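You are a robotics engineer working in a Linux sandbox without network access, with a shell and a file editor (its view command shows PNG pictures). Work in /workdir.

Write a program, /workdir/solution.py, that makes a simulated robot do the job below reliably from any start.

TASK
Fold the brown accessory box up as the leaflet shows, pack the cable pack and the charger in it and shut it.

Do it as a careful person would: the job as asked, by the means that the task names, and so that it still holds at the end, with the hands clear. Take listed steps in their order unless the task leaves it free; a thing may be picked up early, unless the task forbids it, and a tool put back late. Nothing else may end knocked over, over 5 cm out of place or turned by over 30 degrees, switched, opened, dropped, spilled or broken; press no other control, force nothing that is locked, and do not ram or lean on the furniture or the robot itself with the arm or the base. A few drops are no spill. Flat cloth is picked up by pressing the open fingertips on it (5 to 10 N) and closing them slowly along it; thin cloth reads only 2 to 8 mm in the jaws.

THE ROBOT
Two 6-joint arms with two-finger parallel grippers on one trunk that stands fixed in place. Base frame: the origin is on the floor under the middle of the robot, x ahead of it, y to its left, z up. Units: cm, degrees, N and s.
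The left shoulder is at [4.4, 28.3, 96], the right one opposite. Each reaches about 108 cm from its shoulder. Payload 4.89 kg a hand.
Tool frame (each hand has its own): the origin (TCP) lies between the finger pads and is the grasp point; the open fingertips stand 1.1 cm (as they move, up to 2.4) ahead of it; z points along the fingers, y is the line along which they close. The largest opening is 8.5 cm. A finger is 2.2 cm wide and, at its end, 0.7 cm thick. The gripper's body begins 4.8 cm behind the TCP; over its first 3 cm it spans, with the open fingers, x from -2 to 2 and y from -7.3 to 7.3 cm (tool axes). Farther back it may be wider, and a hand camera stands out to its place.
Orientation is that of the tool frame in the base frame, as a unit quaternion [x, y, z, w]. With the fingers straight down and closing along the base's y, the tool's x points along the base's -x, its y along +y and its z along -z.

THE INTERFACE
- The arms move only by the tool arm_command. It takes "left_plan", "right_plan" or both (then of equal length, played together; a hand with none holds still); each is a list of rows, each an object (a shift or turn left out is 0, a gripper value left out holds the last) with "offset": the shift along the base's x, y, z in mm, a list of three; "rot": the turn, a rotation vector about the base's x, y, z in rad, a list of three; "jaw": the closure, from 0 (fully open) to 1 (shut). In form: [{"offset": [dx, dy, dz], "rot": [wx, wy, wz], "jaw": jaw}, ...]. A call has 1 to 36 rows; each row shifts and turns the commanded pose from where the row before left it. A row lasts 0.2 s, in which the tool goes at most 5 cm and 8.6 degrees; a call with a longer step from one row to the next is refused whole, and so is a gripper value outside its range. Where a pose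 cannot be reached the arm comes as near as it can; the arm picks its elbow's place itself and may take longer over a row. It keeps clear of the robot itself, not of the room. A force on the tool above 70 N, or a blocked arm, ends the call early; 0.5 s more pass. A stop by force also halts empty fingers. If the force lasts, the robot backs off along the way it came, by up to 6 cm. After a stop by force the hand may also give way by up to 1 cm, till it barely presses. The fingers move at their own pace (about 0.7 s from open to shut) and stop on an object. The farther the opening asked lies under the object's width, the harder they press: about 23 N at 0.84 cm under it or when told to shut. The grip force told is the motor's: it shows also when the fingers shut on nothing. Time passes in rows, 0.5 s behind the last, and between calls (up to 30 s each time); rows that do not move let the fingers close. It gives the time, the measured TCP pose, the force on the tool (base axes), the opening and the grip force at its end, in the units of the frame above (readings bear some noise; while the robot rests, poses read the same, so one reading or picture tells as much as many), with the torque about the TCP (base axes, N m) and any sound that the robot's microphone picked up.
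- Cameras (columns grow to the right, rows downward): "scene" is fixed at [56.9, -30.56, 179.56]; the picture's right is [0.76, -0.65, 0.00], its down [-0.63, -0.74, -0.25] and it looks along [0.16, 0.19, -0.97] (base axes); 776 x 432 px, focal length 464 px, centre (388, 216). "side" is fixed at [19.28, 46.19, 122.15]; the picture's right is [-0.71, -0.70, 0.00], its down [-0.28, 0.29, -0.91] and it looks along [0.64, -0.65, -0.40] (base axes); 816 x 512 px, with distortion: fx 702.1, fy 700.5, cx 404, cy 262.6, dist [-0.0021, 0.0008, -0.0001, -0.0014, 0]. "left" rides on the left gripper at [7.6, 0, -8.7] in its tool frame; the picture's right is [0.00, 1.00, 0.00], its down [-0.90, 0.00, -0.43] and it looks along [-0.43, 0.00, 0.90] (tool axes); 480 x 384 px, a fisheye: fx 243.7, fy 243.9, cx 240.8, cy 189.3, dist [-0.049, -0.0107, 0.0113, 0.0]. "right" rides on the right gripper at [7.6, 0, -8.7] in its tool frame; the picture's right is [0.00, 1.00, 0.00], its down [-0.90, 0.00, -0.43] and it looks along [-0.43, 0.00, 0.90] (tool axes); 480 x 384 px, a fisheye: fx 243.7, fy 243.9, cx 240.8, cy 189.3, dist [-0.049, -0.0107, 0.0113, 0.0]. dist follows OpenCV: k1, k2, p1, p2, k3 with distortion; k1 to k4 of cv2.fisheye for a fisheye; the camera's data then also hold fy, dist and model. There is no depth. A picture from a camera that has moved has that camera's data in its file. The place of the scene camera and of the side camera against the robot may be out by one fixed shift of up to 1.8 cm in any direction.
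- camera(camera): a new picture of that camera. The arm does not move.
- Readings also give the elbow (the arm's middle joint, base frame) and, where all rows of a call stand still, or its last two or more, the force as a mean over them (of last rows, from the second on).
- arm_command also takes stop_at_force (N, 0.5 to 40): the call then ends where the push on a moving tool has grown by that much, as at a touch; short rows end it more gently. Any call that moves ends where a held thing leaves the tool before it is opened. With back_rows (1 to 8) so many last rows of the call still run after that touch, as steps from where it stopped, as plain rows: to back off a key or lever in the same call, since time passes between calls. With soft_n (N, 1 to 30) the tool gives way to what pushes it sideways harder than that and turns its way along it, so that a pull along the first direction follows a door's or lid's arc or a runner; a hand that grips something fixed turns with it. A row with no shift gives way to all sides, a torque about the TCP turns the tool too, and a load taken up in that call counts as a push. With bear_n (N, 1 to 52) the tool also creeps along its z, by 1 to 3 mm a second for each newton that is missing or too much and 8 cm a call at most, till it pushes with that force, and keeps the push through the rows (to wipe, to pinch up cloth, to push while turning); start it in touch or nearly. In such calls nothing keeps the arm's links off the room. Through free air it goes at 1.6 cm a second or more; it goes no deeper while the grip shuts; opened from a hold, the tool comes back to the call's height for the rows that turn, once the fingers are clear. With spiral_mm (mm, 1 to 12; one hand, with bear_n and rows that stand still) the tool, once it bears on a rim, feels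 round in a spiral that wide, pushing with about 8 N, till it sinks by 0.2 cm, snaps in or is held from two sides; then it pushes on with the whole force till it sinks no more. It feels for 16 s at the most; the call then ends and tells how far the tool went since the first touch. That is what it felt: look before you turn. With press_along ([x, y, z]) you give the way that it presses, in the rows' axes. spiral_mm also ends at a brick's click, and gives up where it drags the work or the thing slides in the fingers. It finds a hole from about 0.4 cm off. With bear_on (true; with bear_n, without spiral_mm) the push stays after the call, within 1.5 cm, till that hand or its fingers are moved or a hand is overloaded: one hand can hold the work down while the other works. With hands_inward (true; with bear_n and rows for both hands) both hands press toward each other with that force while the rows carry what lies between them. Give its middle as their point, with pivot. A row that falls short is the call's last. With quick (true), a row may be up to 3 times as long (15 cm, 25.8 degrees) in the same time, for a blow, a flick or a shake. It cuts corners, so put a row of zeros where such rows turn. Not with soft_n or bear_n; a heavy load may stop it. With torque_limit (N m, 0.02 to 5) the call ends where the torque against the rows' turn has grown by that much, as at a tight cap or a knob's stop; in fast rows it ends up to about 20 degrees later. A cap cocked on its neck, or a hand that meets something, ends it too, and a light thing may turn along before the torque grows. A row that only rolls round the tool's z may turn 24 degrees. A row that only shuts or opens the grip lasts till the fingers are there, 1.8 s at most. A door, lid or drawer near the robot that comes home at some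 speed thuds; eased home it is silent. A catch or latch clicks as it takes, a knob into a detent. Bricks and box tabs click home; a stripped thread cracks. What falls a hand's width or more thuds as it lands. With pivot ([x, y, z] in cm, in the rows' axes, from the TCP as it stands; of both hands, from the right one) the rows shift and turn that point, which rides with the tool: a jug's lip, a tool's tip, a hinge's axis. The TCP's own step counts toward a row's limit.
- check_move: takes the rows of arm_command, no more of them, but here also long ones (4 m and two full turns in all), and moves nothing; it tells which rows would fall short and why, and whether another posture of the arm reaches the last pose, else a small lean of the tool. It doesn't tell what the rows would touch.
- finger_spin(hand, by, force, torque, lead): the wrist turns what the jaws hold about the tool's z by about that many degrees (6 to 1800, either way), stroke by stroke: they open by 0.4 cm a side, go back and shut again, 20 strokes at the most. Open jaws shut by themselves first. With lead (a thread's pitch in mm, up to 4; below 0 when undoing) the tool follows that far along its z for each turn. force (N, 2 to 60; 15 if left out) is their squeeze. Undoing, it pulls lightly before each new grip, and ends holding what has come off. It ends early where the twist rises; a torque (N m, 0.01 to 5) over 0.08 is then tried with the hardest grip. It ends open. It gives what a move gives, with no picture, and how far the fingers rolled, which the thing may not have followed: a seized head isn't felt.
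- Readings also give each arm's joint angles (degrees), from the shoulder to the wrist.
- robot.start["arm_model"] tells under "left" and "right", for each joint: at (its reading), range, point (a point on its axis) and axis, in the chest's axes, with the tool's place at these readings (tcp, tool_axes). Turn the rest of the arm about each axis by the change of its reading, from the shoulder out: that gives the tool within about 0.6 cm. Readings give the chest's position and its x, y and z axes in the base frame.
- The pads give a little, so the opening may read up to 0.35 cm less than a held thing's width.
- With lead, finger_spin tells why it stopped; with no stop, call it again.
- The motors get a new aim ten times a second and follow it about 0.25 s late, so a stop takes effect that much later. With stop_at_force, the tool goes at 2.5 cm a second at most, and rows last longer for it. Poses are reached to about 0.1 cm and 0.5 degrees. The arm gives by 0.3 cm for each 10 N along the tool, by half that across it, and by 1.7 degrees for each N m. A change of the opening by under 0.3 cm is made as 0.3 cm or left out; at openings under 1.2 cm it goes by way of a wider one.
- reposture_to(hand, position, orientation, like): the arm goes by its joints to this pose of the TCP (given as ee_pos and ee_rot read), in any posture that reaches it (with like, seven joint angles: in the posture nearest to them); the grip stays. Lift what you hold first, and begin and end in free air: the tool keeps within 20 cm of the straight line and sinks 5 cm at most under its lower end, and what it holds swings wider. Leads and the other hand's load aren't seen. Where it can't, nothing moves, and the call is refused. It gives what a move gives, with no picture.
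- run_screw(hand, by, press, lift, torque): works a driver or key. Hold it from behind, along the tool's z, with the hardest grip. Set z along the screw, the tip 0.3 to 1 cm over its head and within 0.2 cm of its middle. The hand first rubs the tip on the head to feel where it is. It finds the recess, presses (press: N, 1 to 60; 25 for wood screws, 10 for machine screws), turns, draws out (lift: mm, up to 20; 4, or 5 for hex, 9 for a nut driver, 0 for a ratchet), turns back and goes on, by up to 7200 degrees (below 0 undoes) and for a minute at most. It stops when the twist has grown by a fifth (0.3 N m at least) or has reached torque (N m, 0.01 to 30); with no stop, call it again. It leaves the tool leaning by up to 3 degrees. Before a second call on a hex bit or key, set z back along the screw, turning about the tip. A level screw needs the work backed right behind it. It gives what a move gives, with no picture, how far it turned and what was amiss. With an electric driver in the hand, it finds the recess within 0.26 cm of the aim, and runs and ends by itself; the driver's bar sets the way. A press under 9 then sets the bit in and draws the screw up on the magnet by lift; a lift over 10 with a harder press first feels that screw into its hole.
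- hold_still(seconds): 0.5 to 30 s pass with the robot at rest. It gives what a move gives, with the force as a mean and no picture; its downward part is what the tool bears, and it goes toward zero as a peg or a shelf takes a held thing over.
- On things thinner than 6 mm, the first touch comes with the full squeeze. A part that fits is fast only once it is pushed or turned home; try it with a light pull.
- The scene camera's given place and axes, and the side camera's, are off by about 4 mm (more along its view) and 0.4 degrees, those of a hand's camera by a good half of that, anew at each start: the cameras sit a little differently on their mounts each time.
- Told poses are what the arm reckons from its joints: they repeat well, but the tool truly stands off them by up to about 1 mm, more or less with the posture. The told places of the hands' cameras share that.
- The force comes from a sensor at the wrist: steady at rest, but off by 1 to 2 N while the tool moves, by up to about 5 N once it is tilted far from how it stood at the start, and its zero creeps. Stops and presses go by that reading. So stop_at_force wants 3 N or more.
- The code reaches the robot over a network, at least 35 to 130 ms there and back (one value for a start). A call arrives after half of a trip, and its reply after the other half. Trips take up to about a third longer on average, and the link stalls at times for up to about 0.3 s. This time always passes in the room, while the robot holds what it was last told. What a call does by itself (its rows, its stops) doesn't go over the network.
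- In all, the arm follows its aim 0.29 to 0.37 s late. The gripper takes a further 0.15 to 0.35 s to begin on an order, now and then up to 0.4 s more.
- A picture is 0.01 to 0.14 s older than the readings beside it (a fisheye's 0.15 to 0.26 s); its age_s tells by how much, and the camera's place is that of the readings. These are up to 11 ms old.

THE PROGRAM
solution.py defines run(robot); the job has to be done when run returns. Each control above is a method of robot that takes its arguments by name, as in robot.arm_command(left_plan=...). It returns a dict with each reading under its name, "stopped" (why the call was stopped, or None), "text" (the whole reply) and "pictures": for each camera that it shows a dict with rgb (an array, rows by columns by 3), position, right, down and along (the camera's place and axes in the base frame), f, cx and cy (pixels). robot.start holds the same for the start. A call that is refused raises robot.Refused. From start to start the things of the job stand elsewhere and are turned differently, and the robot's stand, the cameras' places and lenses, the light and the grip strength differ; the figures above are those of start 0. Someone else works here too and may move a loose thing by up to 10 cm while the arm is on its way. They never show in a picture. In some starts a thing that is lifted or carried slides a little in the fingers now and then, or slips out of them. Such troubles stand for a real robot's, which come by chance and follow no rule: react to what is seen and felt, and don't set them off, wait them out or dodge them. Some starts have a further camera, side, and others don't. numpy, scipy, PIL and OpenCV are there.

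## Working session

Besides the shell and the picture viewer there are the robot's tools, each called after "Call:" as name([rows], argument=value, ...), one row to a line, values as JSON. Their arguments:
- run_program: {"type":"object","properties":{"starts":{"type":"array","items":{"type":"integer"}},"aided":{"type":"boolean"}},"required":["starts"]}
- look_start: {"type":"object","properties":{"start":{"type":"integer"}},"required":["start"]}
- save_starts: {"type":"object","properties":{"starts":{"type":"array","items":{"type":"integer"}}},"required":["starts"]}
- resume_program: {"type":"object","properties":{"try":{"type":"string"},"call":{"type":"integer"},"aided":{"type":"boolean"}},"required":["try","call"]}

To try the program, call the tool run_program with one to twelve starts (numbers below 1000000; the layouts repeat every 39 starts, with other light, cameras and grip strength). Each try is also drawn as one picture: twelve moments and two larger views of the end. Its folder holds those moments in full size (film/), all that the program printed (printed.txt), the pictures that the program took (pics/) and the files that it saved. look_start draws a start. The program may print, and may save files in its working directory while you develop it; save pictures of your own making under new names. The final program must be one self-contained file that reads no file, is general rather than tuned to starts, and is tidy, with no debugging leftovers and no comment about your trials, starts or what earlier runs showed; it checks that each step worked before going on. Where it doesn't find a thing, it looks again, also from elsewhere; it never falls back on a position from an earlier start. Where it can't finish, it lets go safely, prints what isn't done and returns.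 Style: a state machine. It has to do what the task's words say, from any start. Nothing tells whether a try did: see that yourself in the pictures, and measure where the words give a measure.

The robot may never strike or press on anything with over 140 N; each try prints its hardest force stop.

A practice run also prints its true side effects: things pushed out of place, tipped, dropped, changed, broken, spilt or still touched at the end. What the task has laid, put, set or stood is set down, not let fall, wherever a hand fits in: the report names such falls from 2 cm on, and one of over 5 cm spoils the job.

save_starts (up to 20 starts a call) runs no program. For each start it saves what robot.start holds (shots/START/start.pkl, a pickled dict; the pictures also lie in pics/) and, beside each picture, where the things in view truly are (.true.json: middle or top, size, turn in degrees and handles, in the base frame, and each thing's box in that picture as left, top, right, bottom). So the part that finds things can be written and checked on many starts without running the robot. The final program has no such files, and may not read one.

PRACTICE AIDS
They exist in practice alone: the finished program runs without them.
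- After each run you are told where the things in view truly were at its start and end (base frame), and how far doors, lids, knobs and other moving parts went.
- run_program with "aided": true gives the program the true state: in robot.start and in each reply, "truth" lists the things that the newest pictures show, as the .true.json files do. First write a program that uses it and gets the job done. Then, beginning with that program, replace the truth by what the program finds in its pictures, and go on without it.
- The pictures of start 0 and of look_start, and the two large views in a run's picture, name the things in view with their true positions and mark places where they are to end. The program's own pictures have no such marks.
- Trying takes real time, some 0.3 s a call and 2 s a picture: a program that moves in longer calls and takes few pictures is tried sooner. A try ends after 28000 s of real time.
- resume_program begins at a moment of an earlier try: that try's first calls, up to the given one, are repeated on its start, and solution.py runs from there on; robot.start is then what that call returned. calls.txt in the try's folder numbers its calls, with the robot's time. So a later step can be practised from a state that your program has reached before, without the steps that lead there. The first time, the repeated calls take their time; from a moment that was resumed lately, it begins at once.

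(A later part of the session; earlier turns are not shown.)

```bash
cd /workdir; grep overlook runs/036_start13/log.txt | cut -d' ' -f1,5,8 | tr '\n' ';'; python - <<'E'
import pickle,glob,numpy as np
np.set_printoptions(precision=2,suppress=True)
for f in sorted(glob.glob('runs/036_start13/look*.pkl')):
    d=pickle.load(open(f,'rb'));P=dict(d['pics'])
    if 'right' in P and abs(P['right']['position'][2]-106)<1: print(f[-7:-4],*[np.degrees([P[h]['right'][0],P[h]['right'][2],np.arcsin(P[h]['along'][0])]) for h in('left','right')])
E
awk '$1>=162 && $1<=199' runs/036_start13/log.txt | cut -c1-250|cut -d' ' -f1,3-
```

```text
5 L(-3.0,9.0,19.0) R(-3.0,-16.0,19.0);9 L(1.0,11.5,21.0) R(2.5,-10.5,21.0);39 L(1.1,11.5,20.9) R(2.5,-10.5,21.0);56 L(1.2,11.4,21.0) R(2.7,-10.5,20.9);67 L(2.7,10.5,21.0) R(2.6,-10.5,20.9);84 L(2.7,10.5,20.9) R(2.5,-10.3,20.9);88 L(2.7,10.5,21.0) R(2.5,-10.3,20.9);110 L(2.7,10.5,21.0) R(2.5,-10.3,20.8);132 L(2.8,10.4,20.9) R(2.5,-10.3,20.9);152 L(2.9,10.4,20.9) R(2.5,-10.4,20.9);199 L(2.6,10.5,21.0) R(2.5,-10.5,20.9);203 L(2.6,-2.0,21.0) R(2.5,-23.0,20.9);220 L(2.5,-2.0,21.0) R(2.6,-23.1,20.9);237 L(2.5,-2.0,21.0) R(2.6,-23.1,20.9);254 L(2.5,-2.0,21.0) R(2.9,-23.2,20.7);271 L(2.5,-2.0,21.0) R(2.8,-23.1,20.7);288 L(2.4,-2.0,21.0) R(2.9,-23.0,20.6);305 L(2.5,-2.1,21.1) R(3.0,-23.0,20.5);322 L(2.4,-2.0,21.0) R(3.0,-22.9,20.4);012 [ 2.3  -0.16 25.58] [ 2.54 -0.06 25.39]
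042 [ 2.53  0.33 25.76] [ 2.51 -0.06 25.39]
059 [ 2.78  0.16 25.69] [ 2.57 -0.02 25.54]
070 [ 0.23  0.13 25.59] [-0.25  0.11 25.43]
087 [ 0.28 -0.03 25.74] [ 0.41  0.17 25.64]
091 [ 0.28 -0.03 25.74] [ 0.41  0.17 25.64]
113 [ 0.65  0.19 25.79] [ 0.18 -0.21 25.39]
135 [ 0.55  0.35 25.74] [ 0.22  0.02 25.51]
155 [ 0.56  0.24 25.82] [ 0.19 -0.24 25.51]
202 [ 0.24  0.19 25.61] [-0.24  0.06 25.38]
206 [ 0.23  0.18 25.64] [-0.25  0.05 25.38]
223 [ 0.38  0.11 25.6 ] [ 0.05 -0.15 25.48]
240 [ 0.21 -0.05 25.73] [-0.06  0.12 25.27]
257 [ 0.29 -0.28 25.61] [ 0.12 -0.19 25.42]
274 [ 0.13 -0.04 25.63] [ 0.01 -0.11 25.53]
291 [ 0.4   0.03 25.78] [ 0.09 -0.04 25.28]
308 [ 0.19 -0.31 25.68] [ 0.03 -0.02 25.52]
325 [ 0.21 -0.09 25.63] [ 0.3  -0.07 25.53]
162 crease_front/lift/travel  L(0.2,21.0,9.9) F0,-0,0 w2.0 rF-1,-2,35  
163 fold_front/crease_front/lift  L(0.3,21.0,0.9) F0,-0,0 w2.0 rF-1,-2,35  
164 fold_front/crease_front/lift  L(0.3,21.0,0.1) F0,1,4 w2.0 rF-1,-2,34  
165 fold_front/crease_front/lift  L(0.4,17.8,6.9) F1,4,1 w2.0 rF-1,-2,34 front=29 top=12 inner=10 ns=90 
166 fold_front/crease_front  L(0.3,8.6,9.5) F0,1,1 w2.0 rF-1,-2,35 front=89 top=7 inner=6 ffe=90 ns=88 nfe=90 
167 fold_front/crease_front  L(0.3,3.8,2.8) F1,-3,4 w2.0 rF-1,-2,34 front=90 top=98 inner=40 fs=90 ns=90 
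168 <module>/fold_front/crease_front  lF0,-2,4 rF-0,-2,34  
169 fold_front/crease_front  L(0.3,4.9,10.9) F-0,-1,-1 w2.0 rF-0,-2,34 front=52 top=57 inner=21 ffe=87 nfe=87 
173 fold_front/roll_front  L(0.3,11.1,9.9) F0,-1,0 w8.4 rF-1,-2,35  
174 fold_front/roll_front  L(0.3,9.5,3.5) F0,-1,0 w8.4 rF-0,-2,34  
175 fold_front/roll_front  L(0.3,4.1,5.3) F-1,2,0 w8.5 rF0,-2,34 front=88 ffe=90 nfe=90 
176 fold_front/roll_front/close  L(0.3,4.7,5.3) F-0,1,1 w7.5 rF-0,-2,34  
177 fold_front/roll_front/close  L(0.3,5.2,5.2) F0,0,0 w6.5 rF-0,-2,34  
178 fold_front/roll_front/close  L(0.3,5.8,5.1) F-0,0,1 w5.5 rF0,-2,34  
179 fold_front/roll_front/close  L(0.3,6.1,5.0) F-0,-1,1 w4.8 rF0,-2,34 top=58 
180 fold_front/roll_front/close  L(0.3,6.0,4.0) F0,1,1 w4.9 rF0,-2,34 front=87 top=77 inner=25 ffe=89 
181 fold_front/roll_front/close  L(0.2,6.0,3.3) F0,-0,2 w4.8 rF0,-2,34 top=86 inner=28 nfe=89 
182 fold_front/roll_front/close  L(0.4,6.2,2.7) F-1,-2,2 w4.4 rF1,-1,3 top=91 inner=35 ffe=90 nfe=90 stopped in row 5 (left hand): the held thing left the tool; the commanded pose is now the measured one
183 fold_front/roll_front/close  lF-1,-2,2 R(0.1,-2.9,0.7) F-0,4,32 w0.0 inner=34 
184 fold_front/roll_front/close  L(-0.0,6.1,2.8) F3,0,2 w4.4 rF-0,4,32 box=(68.4,-6.5,180.0,0) 
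185 fold_front/roll_front/close  L(0.0,6.4,2.4) F-1,2,2 w3.7 rF1,-1,2 front=90 top=97 inner=40 stopped in row 5 (left hand): the held thing left the tool; the commanded pose is now the measured one
186 fold_front/roll_front/close  lF0,2,-1 R(0.1,-2.9,0.7) F-0,4,32 w0.0 inner=39 
187 fold_front/roll_front/close  L(0.0,6.4,2.3) F1,-1,4 w3.7 rF0,4,32 inner=40 
188 fold_front/roll_front/close  L(0.0,6.8,2.0) F0,-0,6 w3.2 rF0,4,31 top=98 inner=50 
189 fold_front/roll_front/close  L(0.0,7.1,1.7) F-2,1,9 w2.7 rF0,4,31 inner=60 
190 fold_front/roll_front/close  L(0.0,7.1,1.7) F-0,-4,7 w2.6 rF0,4,31 top=97 inner=61 
191 fold_front/roll_front/close  L(0.0,7.3,1.8) F2,-5,6 w2.1 rF0,4,31 front=89 top=85 inner=79 
192 fold_front/roll_front/close  L(0.1,7.5,1.8) F1,-7,6 w1.6 rF0,4,31 top=76 inner=94 
193 fold_front/roll_front/close  L(0.0,7.6,1.8) F1,-7,6 w1.4 rF0,4,32 top=72 inner=101 
194 fold_front/roll_front/close  L(0.0,7.8,1.8) F2,-3,7 w0.9 rF0,4,32 front=90 top=71 inner=109 
195 fold_front/roll_front/grip  L(0.1,7.8,1.8) F0,-0,-0 w3.0 rF0,4,32 top=78 inner=102 
196 fold_front/press_tabs/travel  L(-0.0,7.8,8.5) F0,0,-0 w0.0 rF0,4,32 inner=101 
197 fold_front/press_tabs  L(0.0,7.8,7.1) F0,-0,0 w0.0 rF0,4,32  
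198 fold_front/press_tabs  L(-0.1,7.7,5.6) F-6,0,29 w0.0 rF2,4,30 top=90 inner=89 heard: click, click
199 fold_front/look/overlook  L(2.6,10.5,21.0) F0,-1,-1 w8.5 R(2.5,-10.5,20.9) F0,0,-1 w8.5  
```

```bash
cd /workdir && cat build.sh && cat src/a_geo.py src/b_arms.py src/c_eyes.py
```

```text
#!/bin/bash
cd /workdir/src; cat a_geo.py b_arms.py c_eyes.py d_moves.py e_job.py > ../core.py; cat ../core.py "$@" > ../solution.py; cd ..; python -c "import ast;ast.parse(open('solution.py').read())"
"""Folds the brown accessory box, packs the cable pack and the charger and shuts the lid.

Lengths are in cm, angles in degrees, forces in N. The box frame has its origin on the table under
the middle of the box's floor, v toward the front wall, u across the box and z up.
"""
from collections import Counter, namedtuple
from dataclasses import dataclass, field, replace

import cv2
import numpy as np
from scipy import ndimage
from scipy.spatial.transform import Rotation

LEFT, RIGHT = HANDS = ("left", "right")
SIGN = {LEFT: 1, RIGHT: -1}
TABLE_Z = 74.0
UP = np.array([0.0, 0.0, 1.0])


class Fault(Exception):
    """A step did not go as planned and may be tried again."""


class GiveUp(Exception):
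    """The job cannot be finished."""


# ---------------------------------------------------------------------------------- geometry

def sind(angle):
    return np.sin(np.radians(angle))


def cosd(angle):
    return np.cos(np.radians(angle))


def bearing(vector):
    return np.degrees(np.arctan2(vector[1], vector[0]))


def wrapped(angle, period=360):
    return (angle + period / 2) % period - period / 2


def rx(angle):
    return Rotation.from_rotvec([np.radians(angle), 0, 0])


def ry(angle):
    return Rotation.from_rotvec([0, np.radians(angle), 0])


def rz(angle):
    return Rotation.from_rotvec([0, 0, np.radians(angle)])


def slope(angle):
    """The direction in the box's v-z plane that lies this far above +v."""
    return np.array([0.0, cosd(angle), sind(angle)])


def mirrored(half):
    return half + [(-u, v) for u, v in reversed(half)]


@dataclass
class Frame:
    """A place and a turn on the table."""
    x: float = 0.0
    y: float = 0.0
    yaw: float = 0.0

    @property
    def origin(self):
        return np.array([self.x, self.y, TABLE_Z])

    def to_base(self, points):
        return self.origin + rz(self.yaw).apply(np.array(points, float))

    def from_base(self, points):
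        return rz(-self.yaw).apply(points - self.origin)

    def distance(self, other):
        return np.hypot(self.x - other.x, self.y - other.y)


CARD = 0.3
WALL_HEIGHT = 5.62
BLANK_MIDDLE = (0.0, -6.85, 0.0)
Panel = namedtuple("Panel", "parent hinge outward outline")
SIDE = {1: "far side", -1: "near side"}
WING = {1: "far wing", -1: "near wing"}
EAR = {(1, 1): "far front ear", (-1, 1): "near front ear",
       (1, -1): "far back ear", (-1, -1): "near back ear"}


def cut_panels():
    """The panels of the blank as it lies flat, each after the one that it hangs on."""
    panels = {"floor": Panel(None, None, None, mirrored([(10.15, -8.15), (10.15, 8.15)]))}
    for name, parent, half in (
            ("front", "floor", [(10.25, 8.15), (10.25, 13.47)]),
            ("top", "front", [(10.25, 13.47), (10.25, 14.13)]),
            ("inner", "top", [(9.85, 14.13), (9.6, 19.25)]),
            ("back", "floor", [(10.15, -8.15), (10.15, -13.45)]),
            ("lid", "back", [(9.7, -13.45), (9.7, -28.76)]),
            ("flap", "lid", [(9.2, -28.76), (8.1, -33.3)])):
        v = half[0][1]
        panels[name] = Panel(parent, (0, v), (0, np.sign(v)), mirrored(half))
    side = [(10.15, -7.81), (15.47, -7.81), (15.47, 7.81), (10.15, 7.81)]
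    ear = [(10.5, 7.81), (15.3, 7.81), (15.3, 11.7), (14.3, 13.8), (10.5, 13.8)]
    wing = [(9.7, -14.25), (10.95, -14.65), (12.2, -15.7), (13.2, -17.3), (14.25, -19.2),
            (14.25, -26.5), (9.7, -28.2)]
    for s in (1, -1):
        panels[SIDE[s]] = Panel("floor", (s * 10.15, 0), (s, 0), [(s * u, v) for u, v in side])
        panels[WING[s]] = Panel("lid", (s * 9.7, 0), (s, 0), [(s * u, v) for u, v in wing])
        for t in (1, -1):
            panels[EAR[s, t]] = Panel(SIDE[s], (0, t * 7.81), (0, t), [(s * u, t * v) for u, v in ear])
    return panels


PANELS = cut_panels()


def folded(name, points, angles):
    """Where points of a flat panel (z = 0 on its outer face) come to lie at these crease angles."""
    points = np.array(points, float)
    while name != "floor":
        panel = PANELS[name]
        angle = angles.get(name, 0.0)
        if angle:
            hinge, outward = np.array([*panel.hinge, CARD / 2]), np.array([*panel.outward, 0.0])
            out, high = ((points - hinge) @ outward)[..., None], ((points - hinge) @ UP)[..., None]
            cos, sin = cosd(angle) - 1, sind(angle)
            points = points + (out * cos - high * sin) * outward + (out * sin + high * cos) * UP
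        name = panel.parent
    return points


def prism(outline, low, high):
    return np.array([(u, v, z) for z in (low, high) for u, v in outline], float)


@dataclass
class Box(Frame):
    angles: dict = field(default_factory=lambda: dict.fromkeys(PANELS, 0.0))
    colour = "brown"

    def solid(self, name):
        return self.to_base(folded(name, prism(PANELS[name].outline, 0, CARD), self.angles))

    def solids(self):
        return [self.solid(name) for name in PANELS]

    def bent(self, angles):
        return replace(self, angles={**self.angles, **angles})


@dataclass
class Item(Frame):
    """A thing to pack; its length lies along its yaw."""
    name: str = ""
    colour: str = ""
    size: tuple = ()
    foot: float = 0.0

    def solids(self):
        length, width, height = self.size
        outline = mirrored([(length / 2, -width / 2), (length / 2, width / 2)])
        return [self.to_base(prism(outline, self.foot, self.foot + height))]


ITEMS = (Item(name="cable pack", colour="blue", size=(10.5, 4.5, 2.0)),
         Item(name="charger", colour="white", size=(6.6, 4.4, 2.3)))
PACKED = {"cable pack": (-2.6, -0.4, 90), "charger": (4.2, -0.3, 180)}


# -------------------------------------------------------------------------------------- arms

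# Points on the shut fingers, in the tool frame: the tip's middle and its two long edges.
TIP = np.array([0.0, 0.0, 2.4])
TOE = np.array([-1.1, 0.0, 2.4])
HEEL = np.array([1.1, 0.0, 2.4])
WIDE_OPEN = 8.5
STRETCH_LIMIT = 79.5
ROW_TIME = 0.2
CLEAR_HEIGHT = 10.0
Aim = namedtuple("Aim", "tip rotation opening")


def tip_length(opening):
    """How far the fingertips stand ahead of the TCP."""
    return np.sqrt(5.75 ** 2 - (3.7 - (WIDE_OPEN - opening) / 2) ** 2) - 3.33


def tool(azimuth, lean=0.0):
    """Fingers down, the camera toward this azimuth, the wrist leaning toward +v."""
    return rx(-lean) * rz(azimuth - 180) * ry(180)


def attitude(rotation):
    """A tool rotation as its tilt (a level rotation vector) and its camera's azimuth."""
    axis = np.cross(-UP, rotation.apply(UP))
    size = np.linalg.norm(axis)
    tilt = axis * np.arcsin(min(size, 1.0)) / max(size, 1e-9)
    level = Rotation.from_rotvec(-tilt) * rotation
    return np.array([*np.degrees(tilt[:2]), bearing(level.apply([1.0, 0, 0])) % 360])


def from_attitude(values):
    return Rotation.from_rotvec(np.radians([values[0], values[1], 0])) * tool(values[2])


def shoulder(hand):
    return np.array([6.0, SIGN[hand] * 42.0, 96.0])


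def arm_joints(hand, tip, rotation):
    """A point on each joint's axis, with that axis, and how far the arm is stretched."""
    along, base, offset = rotation.apply(UP), shoulder(hand), -SIGN[hand] * 13.4
    wrist = tip - 26.6 * along
    turn = bearing(wrist - base) - np.degrees(np.arcsin(offset / np.hypot(*(wrist - base)[:2])))
    ahead, across = rz(turn).as_matrix().T[:2]
    link = np.cross(along, across)
    link /= np.linalg.norm(link)
    forearm_end = wrist - 10 * link - offset * across
    span = forearm_end - base
    stretch = np.linalg.norm(span)
    bend = np.arccos(min(1.0, (42.5 ** 2 + stretch ** 2 - 39.2 ** 2) / (2 * 42.5 * stretch)))
    rise = np.arctan2(span[2], span @ ahead) + bend
    elbow = base + 42.5 * (np.cos(rise) * ahead + np.sin(rise) * UP)
    return [(base, UP), (base, across), (elbow, across)], stretch


def in_reach(hand, tip, rotation):
    return arm_joints(hand, tip, rotation)[1] <= STRETCH_LIMIT


def aim(hand, frame, at, rotation, point=TIP, force=(0, 0, 0), opening=None):
    """Sets a point of the fingers at a place in a frame, so deep that it pushes with this force.

    Where the arm would not reach, the wrist leans toward the shoulder."""
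    turn, target = rz(frame.yaw), frame.to_base(at)
    hinge = np.cross(UP, shoulder(hand) - target)
    for lean in range(21):
        leaning = Rotation.from_rotvec(hinge / np.linalg.norm(hinge) * np.radians(lean)) * turn * rotation
        tip = target + leaning.apply(TIP - point)
        joints, stretch = arm_joints(hand, tip, leaning)
        if stretch <= STRETCH_LIMIT:
            levers = np.array([np.cross(axis, tip - place) for place, axis in joints])
            compliance = levers.T @ np.diag([2.2e-6, 2.9e-6, 2.0e-6]) @ levers + 0.0316 * np.eye(3)
            return Aim(tip + compliance @ turn.apply(np.array(force, float)), leaning, opening)
    raise Fault(f"a place is out of the {hand} hand's reach")


def vantage(hand, frame, at, azimuth):
    """The open, upright hand at a place, or as near to it as the arm reaches."""
    tip, rotation = frame.to_base(at), tool(frame.yaw + azimuth)
    while not in_reach(hand, tip, rotation):
        tip[:2] += 0.01 * (shoulder(hand) - tip)[:2]
    return Aim(tip, rotation, WIDE_OPEN)


class Arms:
    """Turns aims into rows and keeps track of what the hands were last told."""

    def __init__(self, robot):
        self.robot = robot
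        self.reading = robot.start
        self.told = {}
        self.clicks = 0
        self.resync()

    def measured(self, hand):
        rotation = Rotation.from_quat(self.reading[f"{hand}_ee_rot"])
        return Aim(np.array(self.reading[f"{hand}_ee_pos"]) + rotation.apply(TIP), rotation, None)

    def force(self, hand):
        return np.array(self.reading[f"{hand}_ft_force"])

    def opening(self, hand):
        return self.reading[f"{hand}_grip_width"]

    def resync(self):
        self.told = {hand: self.measured(hand) for hand in HANDS}

    def wait(self, seconds):
        self.reading = self.robot.hold_still(seconds=seconds)

    def samples(self, paths, speed):
        """The aims of the hands at the end of each row."""
        last, samples = dict(self.told), []
        for index in range(max(map(len, paths.values()))):
            goals = {hand: path[min(index, len(path) - 1)] for hand, path in paths.items()}
            legs, count = {}, 1
            for hand, goal in goals.items():
                begin = attitude(last[hand].rotation)
                shift, turn = goal.tip - last[hand].tip, attitude(goal.rotation) - begin
                legs[hand] = (last[hand].tip, shift, begin, turn)
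                count = max(count, int(np.ceil(np.linalg.norm(shift) / (speed * ROW_TIME))),
                            int(np.ceil(np.linalg.norm(turn) / np.clip(3 * speed, 4, 7.5))))
            for part in np.arange(1, count + 1) / count:
                samples.append({hand: Aim(tip + part * shift, from_attitude(begin + part * turn), goals[hand].opening)
                                for hand, (tip, shift, begin, turn) in legs.items()})
            last.update(goals)
        return samples

    def send(self, samples, guard):
        """Plays one call; returns why it ended early, or None."""
        arguments = {f"{hand}_plan": [] for hand in samples[0]}
        for sample in samples:
            for hand, goal in sample.items():
                last = self.told[hand]
                shift = goal.tip - goal.rotation.apply(TIP) - last.tip + last.rotation.apply(TIP)
                row = {"offset": (10 * shift).tolist(),
                       "rot": (goal.rotation * last.rotation.inv()).as_rotvec().tolist()}
                if goal.opening is not None:
                    row["jaw"] = float(np.clip(1 - goal.opening / WIDE_OPEN, 0, 1))
                arguments[f"{hand}_plan"].append(row)
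                self.told[hand] = goal._replace(opening=None)
        if guard:
            arguments["stop_at_force"] = guard
        self.reading = self.robot.arm_command(**arguments)
        text = self.reading["text"]
        self.clicks += sum(line.count("click") for line in text.splitlines() if line.startswith("heard"))
        strayed = any(np.linalg.norm(self.measured(hand).tip - self.told[hand].tip) > 3 for hand in samples[0])
        stop = self.reading["stopped"] or ("the arm fell short" if strayed or "out of reach" in text else None)
        if stop:
            self.resync()
        return stop

    def attempt(self, paths, speed=20.0, guard=None, rest=0):
        """Moves the hands along their paths; returns why that ended early, or None."""
        idle = {hand: [self.told[hand]] for hand in HANDS if hand not in paths}
        samples = self.samples(paths, speed)
        samples += samples[-1:] * rest
        for first in range(0, len(samples), 36):
            stop = self.send(samples[first:first + 36], guard)
            if stop:
                # A stop also ends the push of a hand that holds the box down.
                if any(np.linalg.norm(path[0].tip - self.told[hand].tip) > 0.3 for hand, path in idle.items()):
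                    self.send(self.samples(idle, 10.0), None)
                return stop
        return None

    def together(self, paths, **options):
        stop = self.attempt(paths, **options)
        if stop:
            raise Fault(stop)

    def move(self, hand, *path, **options):
        self.together({hand: path}, **options)

    def shifted(self, hand, shift):
        return self.told[hand]._replace(tip=self.told[hand].tip + shift)

    def at_height(self, hand, height):
        return self.shifted(hand, UP * (TABLE_Z + height - self.told[hand].tip[2]))

    def grip(self, hand, opening):
        self.move(hand, self.told[hand]._replace(opening=opening), rest=2)

    def route(self, hand, goal, height=CLEAR_HEIGHT):
        """A path that rises, crosses at a safe height and ends above the goal, or at it if it is higher."""
        above = goal._replace(tip=np.array([*goal.tip[:2], max(goal.tip[2], TABLE_Z + height)]))
        low = self.told[hand].tip[2] < TABLE_Z + height - 0.5
        return [self.at_height(hand, height), above] if low else [above]

    def travel(self, hand, goal, height=CLEAR_HEIGHT):
        self.move(hand, *self.route(hand, goal, height))

    def lower(self, hand, goal, guarded_from):
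        """Comes down on the goal from above, feeling its way below the given height."""
        brink = goal._replace(tip=np.array([*goal.tip[:2], TABLE_Z + guarded_from]))
        self.move(hand, brink, speed=10)
        self.move(hand, goal, speed=2.5, guard=6)


class Eyes:
    def __init__(self, robot):
        self.robot = robot

    def take(self, *names):
        return [(name, self.robot.camera(camera=name)) for name in names]
```

```bash
cd /workdir && cat src/d_moves.py
```

```text
# ----------------------------------------------------------------------------------- folding

HOLD_FORCE = 34.0
CREASE_TIME = 5.0


class Flap:
    """A panel that lies flat and that one hand lifts by its free edge and pushes over.

    Its frame has x from that edge toward the crease."""

    def __init__(self, arms, hand, frame, hinge, azimuth, length):
        self.arms, self.hand, self.length = arms, hand, length
        self.frame = Frame(*frame.to_base([*hinge, 0])[:2], frame.yaw + azimuth)
        self.flip = rz(180 if abs(wrapped(self.frame.yaw)) > 135 else 0)

    def touch(self, angle, radius, point=TOE, tilt=rz(0), force=(0, 0, 0), opening=None):
        """Sets a point of the fingers on the panel's outer face as it stands at this angle."""
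        at = (-radius * cosd(angle) - CARD / 2 * sind(angle), point[1],
              CARD / 2 + radius * sind(angle) - CARD / 2 * cosd(angle))
        return aim(self.hand, self.frame, at, tilt * tool(180) * self.flip,
                   self.flip.apply(np.array(point, float)), force, opening)

    def beside(self):
        return self.touch(0, self.length + 0.7, (-1.1, -1.7, 2.4), rz(3), opening=2.0)

    def lift(self, push, speed):
        """Raises the panel to 40 degrees.

        One fingertip pushes on the cut edge and draws it up a little by friction; the hand then
        rolls so that the other one takes over lower down."""
        first, second, edge = (-1.1, -1.7, 2.4), (-1.1, 1.7, 2.0), self.length
        start = np.degrees(0.55 / edge)
        beside = self.beside()
        self.arms.travel(self.hand, beside)
        self.arms.move(self.hand, beside._replace(tip=beside.tip + UP), speed=12)
        self.arms.move(self.hand, beside, speed=3)
        path = [self.touch(0, edge, first, rz(3))]
        path += [self.touch(0, edge, first, rz(3), (10, 0, -1))] * 2
        path += [self.touch(start / 2, edge, first, rx(-4) * rz(3), (push, 0, 0.5)),
                 self.touch(start, edge, first, rx(-8) * rz(3), (push, 0, 1)),
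                 self.touch(start, edge, first, rx(-8), (push, 0, 1))]
        path += [self.touch(angle, edge, second, rz(-3) * rx(-8), (push - 1, 0, 0.5))
                 for angle in (start, 10, 14, 18, 24, 30, 40)]
        self.arms.move(self.hand, *path, speed=speed)

    def push(self, angle, force):
        tilt = ry(np.interp(angle, [150, 180], [0, 5]))
        return self.touch(angle, self.length - 1.2, TOE, tilt, force * np.array([sind(angle), 0, cosd(angle)]))

    def crease(self, top, force, seconds):
        """Lifts the panel, bends it over to the top angle, keeps it there and lets it spring back."""
        self.lift(10, 20)
        path = [self.touch(50, self.length, (-1.1, 1.7, 2.0), rz(-3) * rx(-8), (9, 0, -2))]
        path += [self.touch(angle, self.length, TOE - depth * UP, force=(push, 0, -2))
                 for angle, depth, push in ((58, 0.3, 8), (66, 0.6, 7), (74, 0.9, 6), (82, 1.2, 5))]
        self.arms.move(self.hand, *path, *self.sweep(90, top, force), rest=2)
        self.let_back(top, seconds)

    def crease_again(self, now, top, force, seconds):
        """Bends a panel that already stands over once more."""
        outside = self.touch(12, self.length + 0.8, opening=2.0)
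        self.arms.travel(self.hand, outside)
        self.arms.lower(self.hand, outside, 6.5)
        self.arms.move(self.hand, *self.sweep(min(now, 80), top, force), speed=6, rest=2)
        self.let_back(top, seconds)

    def sweep(self, begin, end, force):
        return [self.push(angle, force) for angle in np.linspace(begin, end, int(abs(end - begin) / 8) + 2)]

    def let_back(self, top, seconds):
        if seconds:
            self.arms.wait(seconds)
        path = self.sweep(top, 85, 0) + [self.touch(50, self.length + 0.8)]
        self.arms.move(self.hand, *path, path[-1]._replace(tip=path[-1].tip + 6 * UP))


class Folder:
    """The two-handed moves on the box. Each takes the box's frame as it was last seen."""

    def __init__(self, arms):
        self.arms = arms

    def hold(self, hand, frame, at, other_goal, lean=25):
        """Presses the box down with one hand, leaning away from the other, which gets ready meanwhile."""
        other = LEFT if hand == RIGHT else RIGHT
        rotation = tool(180 - 90 * SIGN[hand], SIGN[hand] * lean)
        above = aim(hand, frame, np.add(at, UP), rotation, HEEL, opening=0.0)
        self.arms.together({hand: self.arms.route(hand, above), other: self.arms.route(other, other_goal)})
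        self.arms.move(hand, above, speed=10)
        self.arms.move(hand, aim(hand, frame, at, rotation, HEEL),
                       aim(hand, frame, at, rotation, HEEL, -HOLD_FORCE * UP), speed=3)
        if not 0.5 * HOLD_FORCE < self.arms.force(hand)[2] < 1.6 * HOLD_FORCE:
            raise Fault("the holding hand does not bear on the box as it should")

    def drag(self, hand, box, side, stations):
        """Pinches a standing side and slides the box through the given frames."""
        ends = (box.yaw, stations[-1].yaw)
        azimuth = min((-270, -90, 90, 270, 450), key=lambda a: max(abs(a + yaw - 180 + 20 * SIGN[hand]) for yaw in ends))
        at = np.array([side * 10.15, 0, 2.2])
        around = aim(hand, box, at, tool(azimuth), opening=4.0)
        self.arms.travel(hand, around)
        self.arms.lower(hand, around, 6.5)
        self.arms.grip(hand, 0.0)
        self.arms.move(hand, *[aim(hand, frame, at + 0.15 * UP, tool(azimuth)) for frame in [box] + stations],
                       aim(hand, stations[-1], at, tool(azimuth)), speed=6)
        self.arms.grip(hand, 3.5)

    def ear_aim(self, hand, box, side, end, angle):
        """The shut fingers against the outer face of an ear that is bent by this angle."""
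        radius, stand_off = 4.2, CARD / 2 + 1.1 * abs(sind(angle)) + 1.3 * abs(cosd(angle))
        at = (side * (10.15 - radius * sind(angle) + stand_off * cosd(angle)),
              end * (7.81 + radius * cosd(angle) + stand_off * sind(angle)), 2.2)
        return aim(hand, box, at, tool(180 - 90 * end), opening=0.0)

    def crease_ear(self, hand, box, side, end, top):
        begin = max(box.angles[EAR[side, end]] - 30, -65)
        path = [self.ear_aim(hand, box, side, end, angle) for angle in np.linspace(begin, top, 20)]
        back = [self.ear_aim(hand, box, side, end, angle) for angle in np.linspace(top, 65, 8)]
        self.arms.travel(hand, path[0], 8.5)
        self.arms.lower(hand, path[0], 6.2)
        self.arms.move(hand, *path, speed=8, rest=1)
        self.arms.wait(CREASE_TIME)
        self.arms.move(hand, *back, back[-1]._replace(tip=back[-1].tip + 6.3 * UP))

    def square_side(self, box, side):
        """Pushes a side that leans outward upright."""
        outside = aim(LEFT, box, (side * 13.5, 4, 4), tool(90), opening=0.0)
        self.arms.travel(LEFT, outside, 8.5)
        self.arms.lower(LEFT, outside, 6.2)
        flank = np.array([0, -side * 1.3, 1.0])
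        self.arms.move(LEFT, aim(LEFT, box, (side * 10.2, 4, 5.4), tool(90), flank, (-side * 6, 0, 0)),
                       speed=2, rest=4)
        self.arms.move(LEFT, outside, speed=5)

    def front_flap(self, box):
        return Flap(self.arms, LEFT, box, (0, 8.15), 270, 11.1)

    @staticmethod
    def inner_wall(front, roll, radius):
        """A point on the inner wall's outer face; roll is the bend of both creases of the wall top."""
        top = np.interp(roll, [0, 70, 120, 180], [0, 60, 62, 85])
        return folded("inner", (0, 14.13 + radius, 0), {"front": front, "top": top, "inner": roll - top})

    def crease_front(self, box):
        """Raises the front wall against the ears and bends the inner wall in over them."""
        def over(front, roll, force, lean):
            point = TIP + [np.interp(front + roll + lean, [172, 188], [-1.1, 1.1]), 0, 0]
            return aim(LEFT, box, self.inner_wall(front, roll, 3.8), tool(90, lean), point,
                       force * slope(front + roll + 90))

        flap = self.front_flap(box)
        flap.lift(8, 4)
        path = [flap.touch(angle, flap.length, TOE - depth * UP, ry(-lean), (3, 0, 0))
                for angle, depth, lean in ((50, 0.6, 15), (60, 1.2, 25), (70, 1.5, 25))]
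        self.arms.move(LEFT, *path, *[over(front, 8, 2, 15) for front in (75, 83, 90)], speed=3.5)
        self.arms.move(LEFT, *[over(91, roll, 6, np.interp(roll, [20, 70], [15, 0])) for roll in range(30, 141, 10)],
                       speed=2.5)
        self.arms.wait(CREASE_TIME)
        self.arms.move(LEFT, aim(LEFT, box, (0, 3, 7), tool(90)), aim(LEFT, box, (0, 5, 11), tool(90)), speed=4)

    def roll_front(self, box):
        """Takes the creased wall between the open fingers and closes it over the ears like a book."""
        def straddle(at, opening, lean, force=(0, 0, 0)):
            return aim(LEFT, box, at, tool(180, lean), np.array([0, opening / 2, tip_length(opening)]), force, opening)

        def wall(front):
            return folded("front", (0, 11.97, 0), {"front": front})

        def close(goal, speed, rest):
            # The wall gives way between the pads, which the robot may take for a lost grip.
            if self.arms.attempt({LEFT: [goal]}, speed=speed, rest=rest):
                self.arms.move(LEFT, goal, speed=speed, rest=rest)

        self.arms.move(LEFT, aim(LEFT, box, (0, 10, 14), tool(180), opening=8.4),
                       straddle((0, 15.3, 9), 8.4, 30))
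        self.arms.move(LEFT, straddle((0, 13.8, 2.6), 8.4, 30), speed=10)
        self.arms.move(LEFT, straddle((0, 11.2, 2.7), 8.4, 30),
                       *[straddle(wall(front), 8.4, lean, (0, -5, 0)) for front, lean in ((60, 30), (75, 30), (90, 35))],
                       speed=2.5)
        for opening in (7.4, 6.4, 5.5, 4.8):
            close(straddle(wall(90), opening, 35, (0, -5, 0)), 0.5, 1)
        for roll, radius, lean in ((95, 3.9, 20), (110, 4.1, 12), (125, 4.2, 6), (140, 4.3, 0),
                                   (150, 4.4, -3), (160, 4.5, -5)):
            inner = np.array([0, 7.5, 5.47]) + radius * slope(90 + roll) + CARD / 2 * slope(roll)
            opening = (8.3 - inner[1]) / cosd(lean)
            outer = inner + opening * slope(-lean)
            close(straddle(outer, opening, lean, -2 * sind(roll) * UP), 1.5, 2)
        for opening, lean in ((2.1, -4), (1.6, -2), (1.2, 0), (0.9, 0)):
            close(straddle(outer, opening, lean), 0.5, 2)
        close(self.arms.told[LEFT]._replace(opening=0.0), 1, 5)
        thickness = self.arms.opening(LEFT)
        self.arms.grip(LEFT, 3.0)
        if not 0.6 < thickness < 1.5:
            raise Fault("the inner wall did not close on the ears")

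    def press_tabs(self, box):
        """Presses on the wall top till the tabs click into their slots."""
        at = np.array([0, 7.8, WALL_HEIGHT])
        above = aim(LEFT, box, at + 1.5 * UP, tool(180), opening=0.0)
        self.arms.travel(LEFT, above, 8.5)
        self.arms.move(LEFT, above, rest=2)
        self.arms.move(LEFT, aim(LEFT, box, at, tool(180), force=-28 * UP), speed=2, rest=5)

    def lid_aim(self, box, angle, radius, lean):
        """The right fingers' toe at this angle and distance from the back wall's foot."""
        at = np.array([0, -8.15, CARD / 2]) + radius * slope(180 - angle)
        return aim(RIGHT, box, at, tool(270, -lean), TOE, opening=2.0)

    def loosen_lid(self, box):
        """Swings the flat lid up by its flap, so that it stays far enough off the table to get under it."""
        self.arms.travel(RIGHT, self.lid_aim(box, 5, 26, 35))
        self.arms.move(RIGHT, self.lid_aim(box, 4.5, 26, 35), speed=10)
        self.arms.move(RIGHT, *[self.lid_aim(box, angle, 20.9, 35) for angle in np.linspace(5, 95, 14)], speed=7)
        self.arms.wait(2.0)
        self.arms.move(RIGHT, *[self.lid_aim(box, angle, radius, 35)
                                for angle, radius in ((85, 20.9), (75, 20.9), (65, 21), (60, 22), (58, 27))], speed=8)

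    def push_lid(self, box, lid, force, back=90, radius=5.5):
        at = folded("lid", (0, -13.45 - radius, 0), {"back": back, "lid": lid})
        return aim(RIGHT, box, at, tool(270, -np.clip(150 - back - lid, 0, 36)), TOE, force * slope(90 - back - lid))

    def raise_lid(self, box):
        """Gets under the lid, stands the back wall up and brings the lid half way down."""
        self.arms.move(RIGHT, *[self.lid_aim(box, angle, 27, 40) for angle in (45, 28, 10)])
        self.arms.move(RIGHT, *[self.lid_aim(box, angle, 18.5, np.interp(angle, [35, 65], [40, 36]))
                                for angle in np.linspace(11, 88, 9)], speed=8)
        self.arms.move(RIGHT, self.push_lid(box, 15, 3, back=78), self.push_lid(box, 12, 4),
                       *[self.push_lid(box, lid, 4) for lid in (25, 38, 50)], speed=4)

    def tuck_lid(self, box):
        """The left hand bends the flap in behind the front wall while the right brings the lid down."""
        def tuck(lid, flap, force):
            at = folded("flap", (0, -31.3, 0), {"back": 90, "lid": lid, "flap": flap})
            return aim(LEFT, box, at, tool(90, 22), TOE, force * slope(190))

        self.arms.move(LEFT, self.arms.at_height(LEFT, 7.3), speed=6)
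        self.arms.move(LEFT, aim(LEFT, box, (0, 15, 9), tool(90, 42)), aim(LEFT, box, (0, 14, 18), tool(90, 22)),
                       tuck(40, 60, 0))
        self.arms.move(LEFT, tuck(45, 60, 0), tuck(50, 62, 0), speed=3)
        steps = ((53, 72, 1), (56, 84, 2), (59, 95, 3), (63, 104, 4), (68, 104, 4), (73, 103, 4), (78, 100, 4))
        self.arms.together({LEFT: [tuck(*step) for step in steps],
                            RIGHT: [self.push_lid(box, lid + 1, 4) for lid, _, _ in steps]}, speed=2, guard=20)
        aside = self.arms.shifted(LEFT, rz(box.yaw).apply([0, 2.0, 0.3]))
        self.arms.together({LEFT: [aside], RIGHT: [self.push_lid(box, 82, 6)]}, speed=2, guard=20)
        self.arms.move(RIGHT, self.push_lid(box, 86, 6), self.push_lid(box, 90, 8), speed=1, guard=30)
        self.arms.wait(CREASE_TIME)
```

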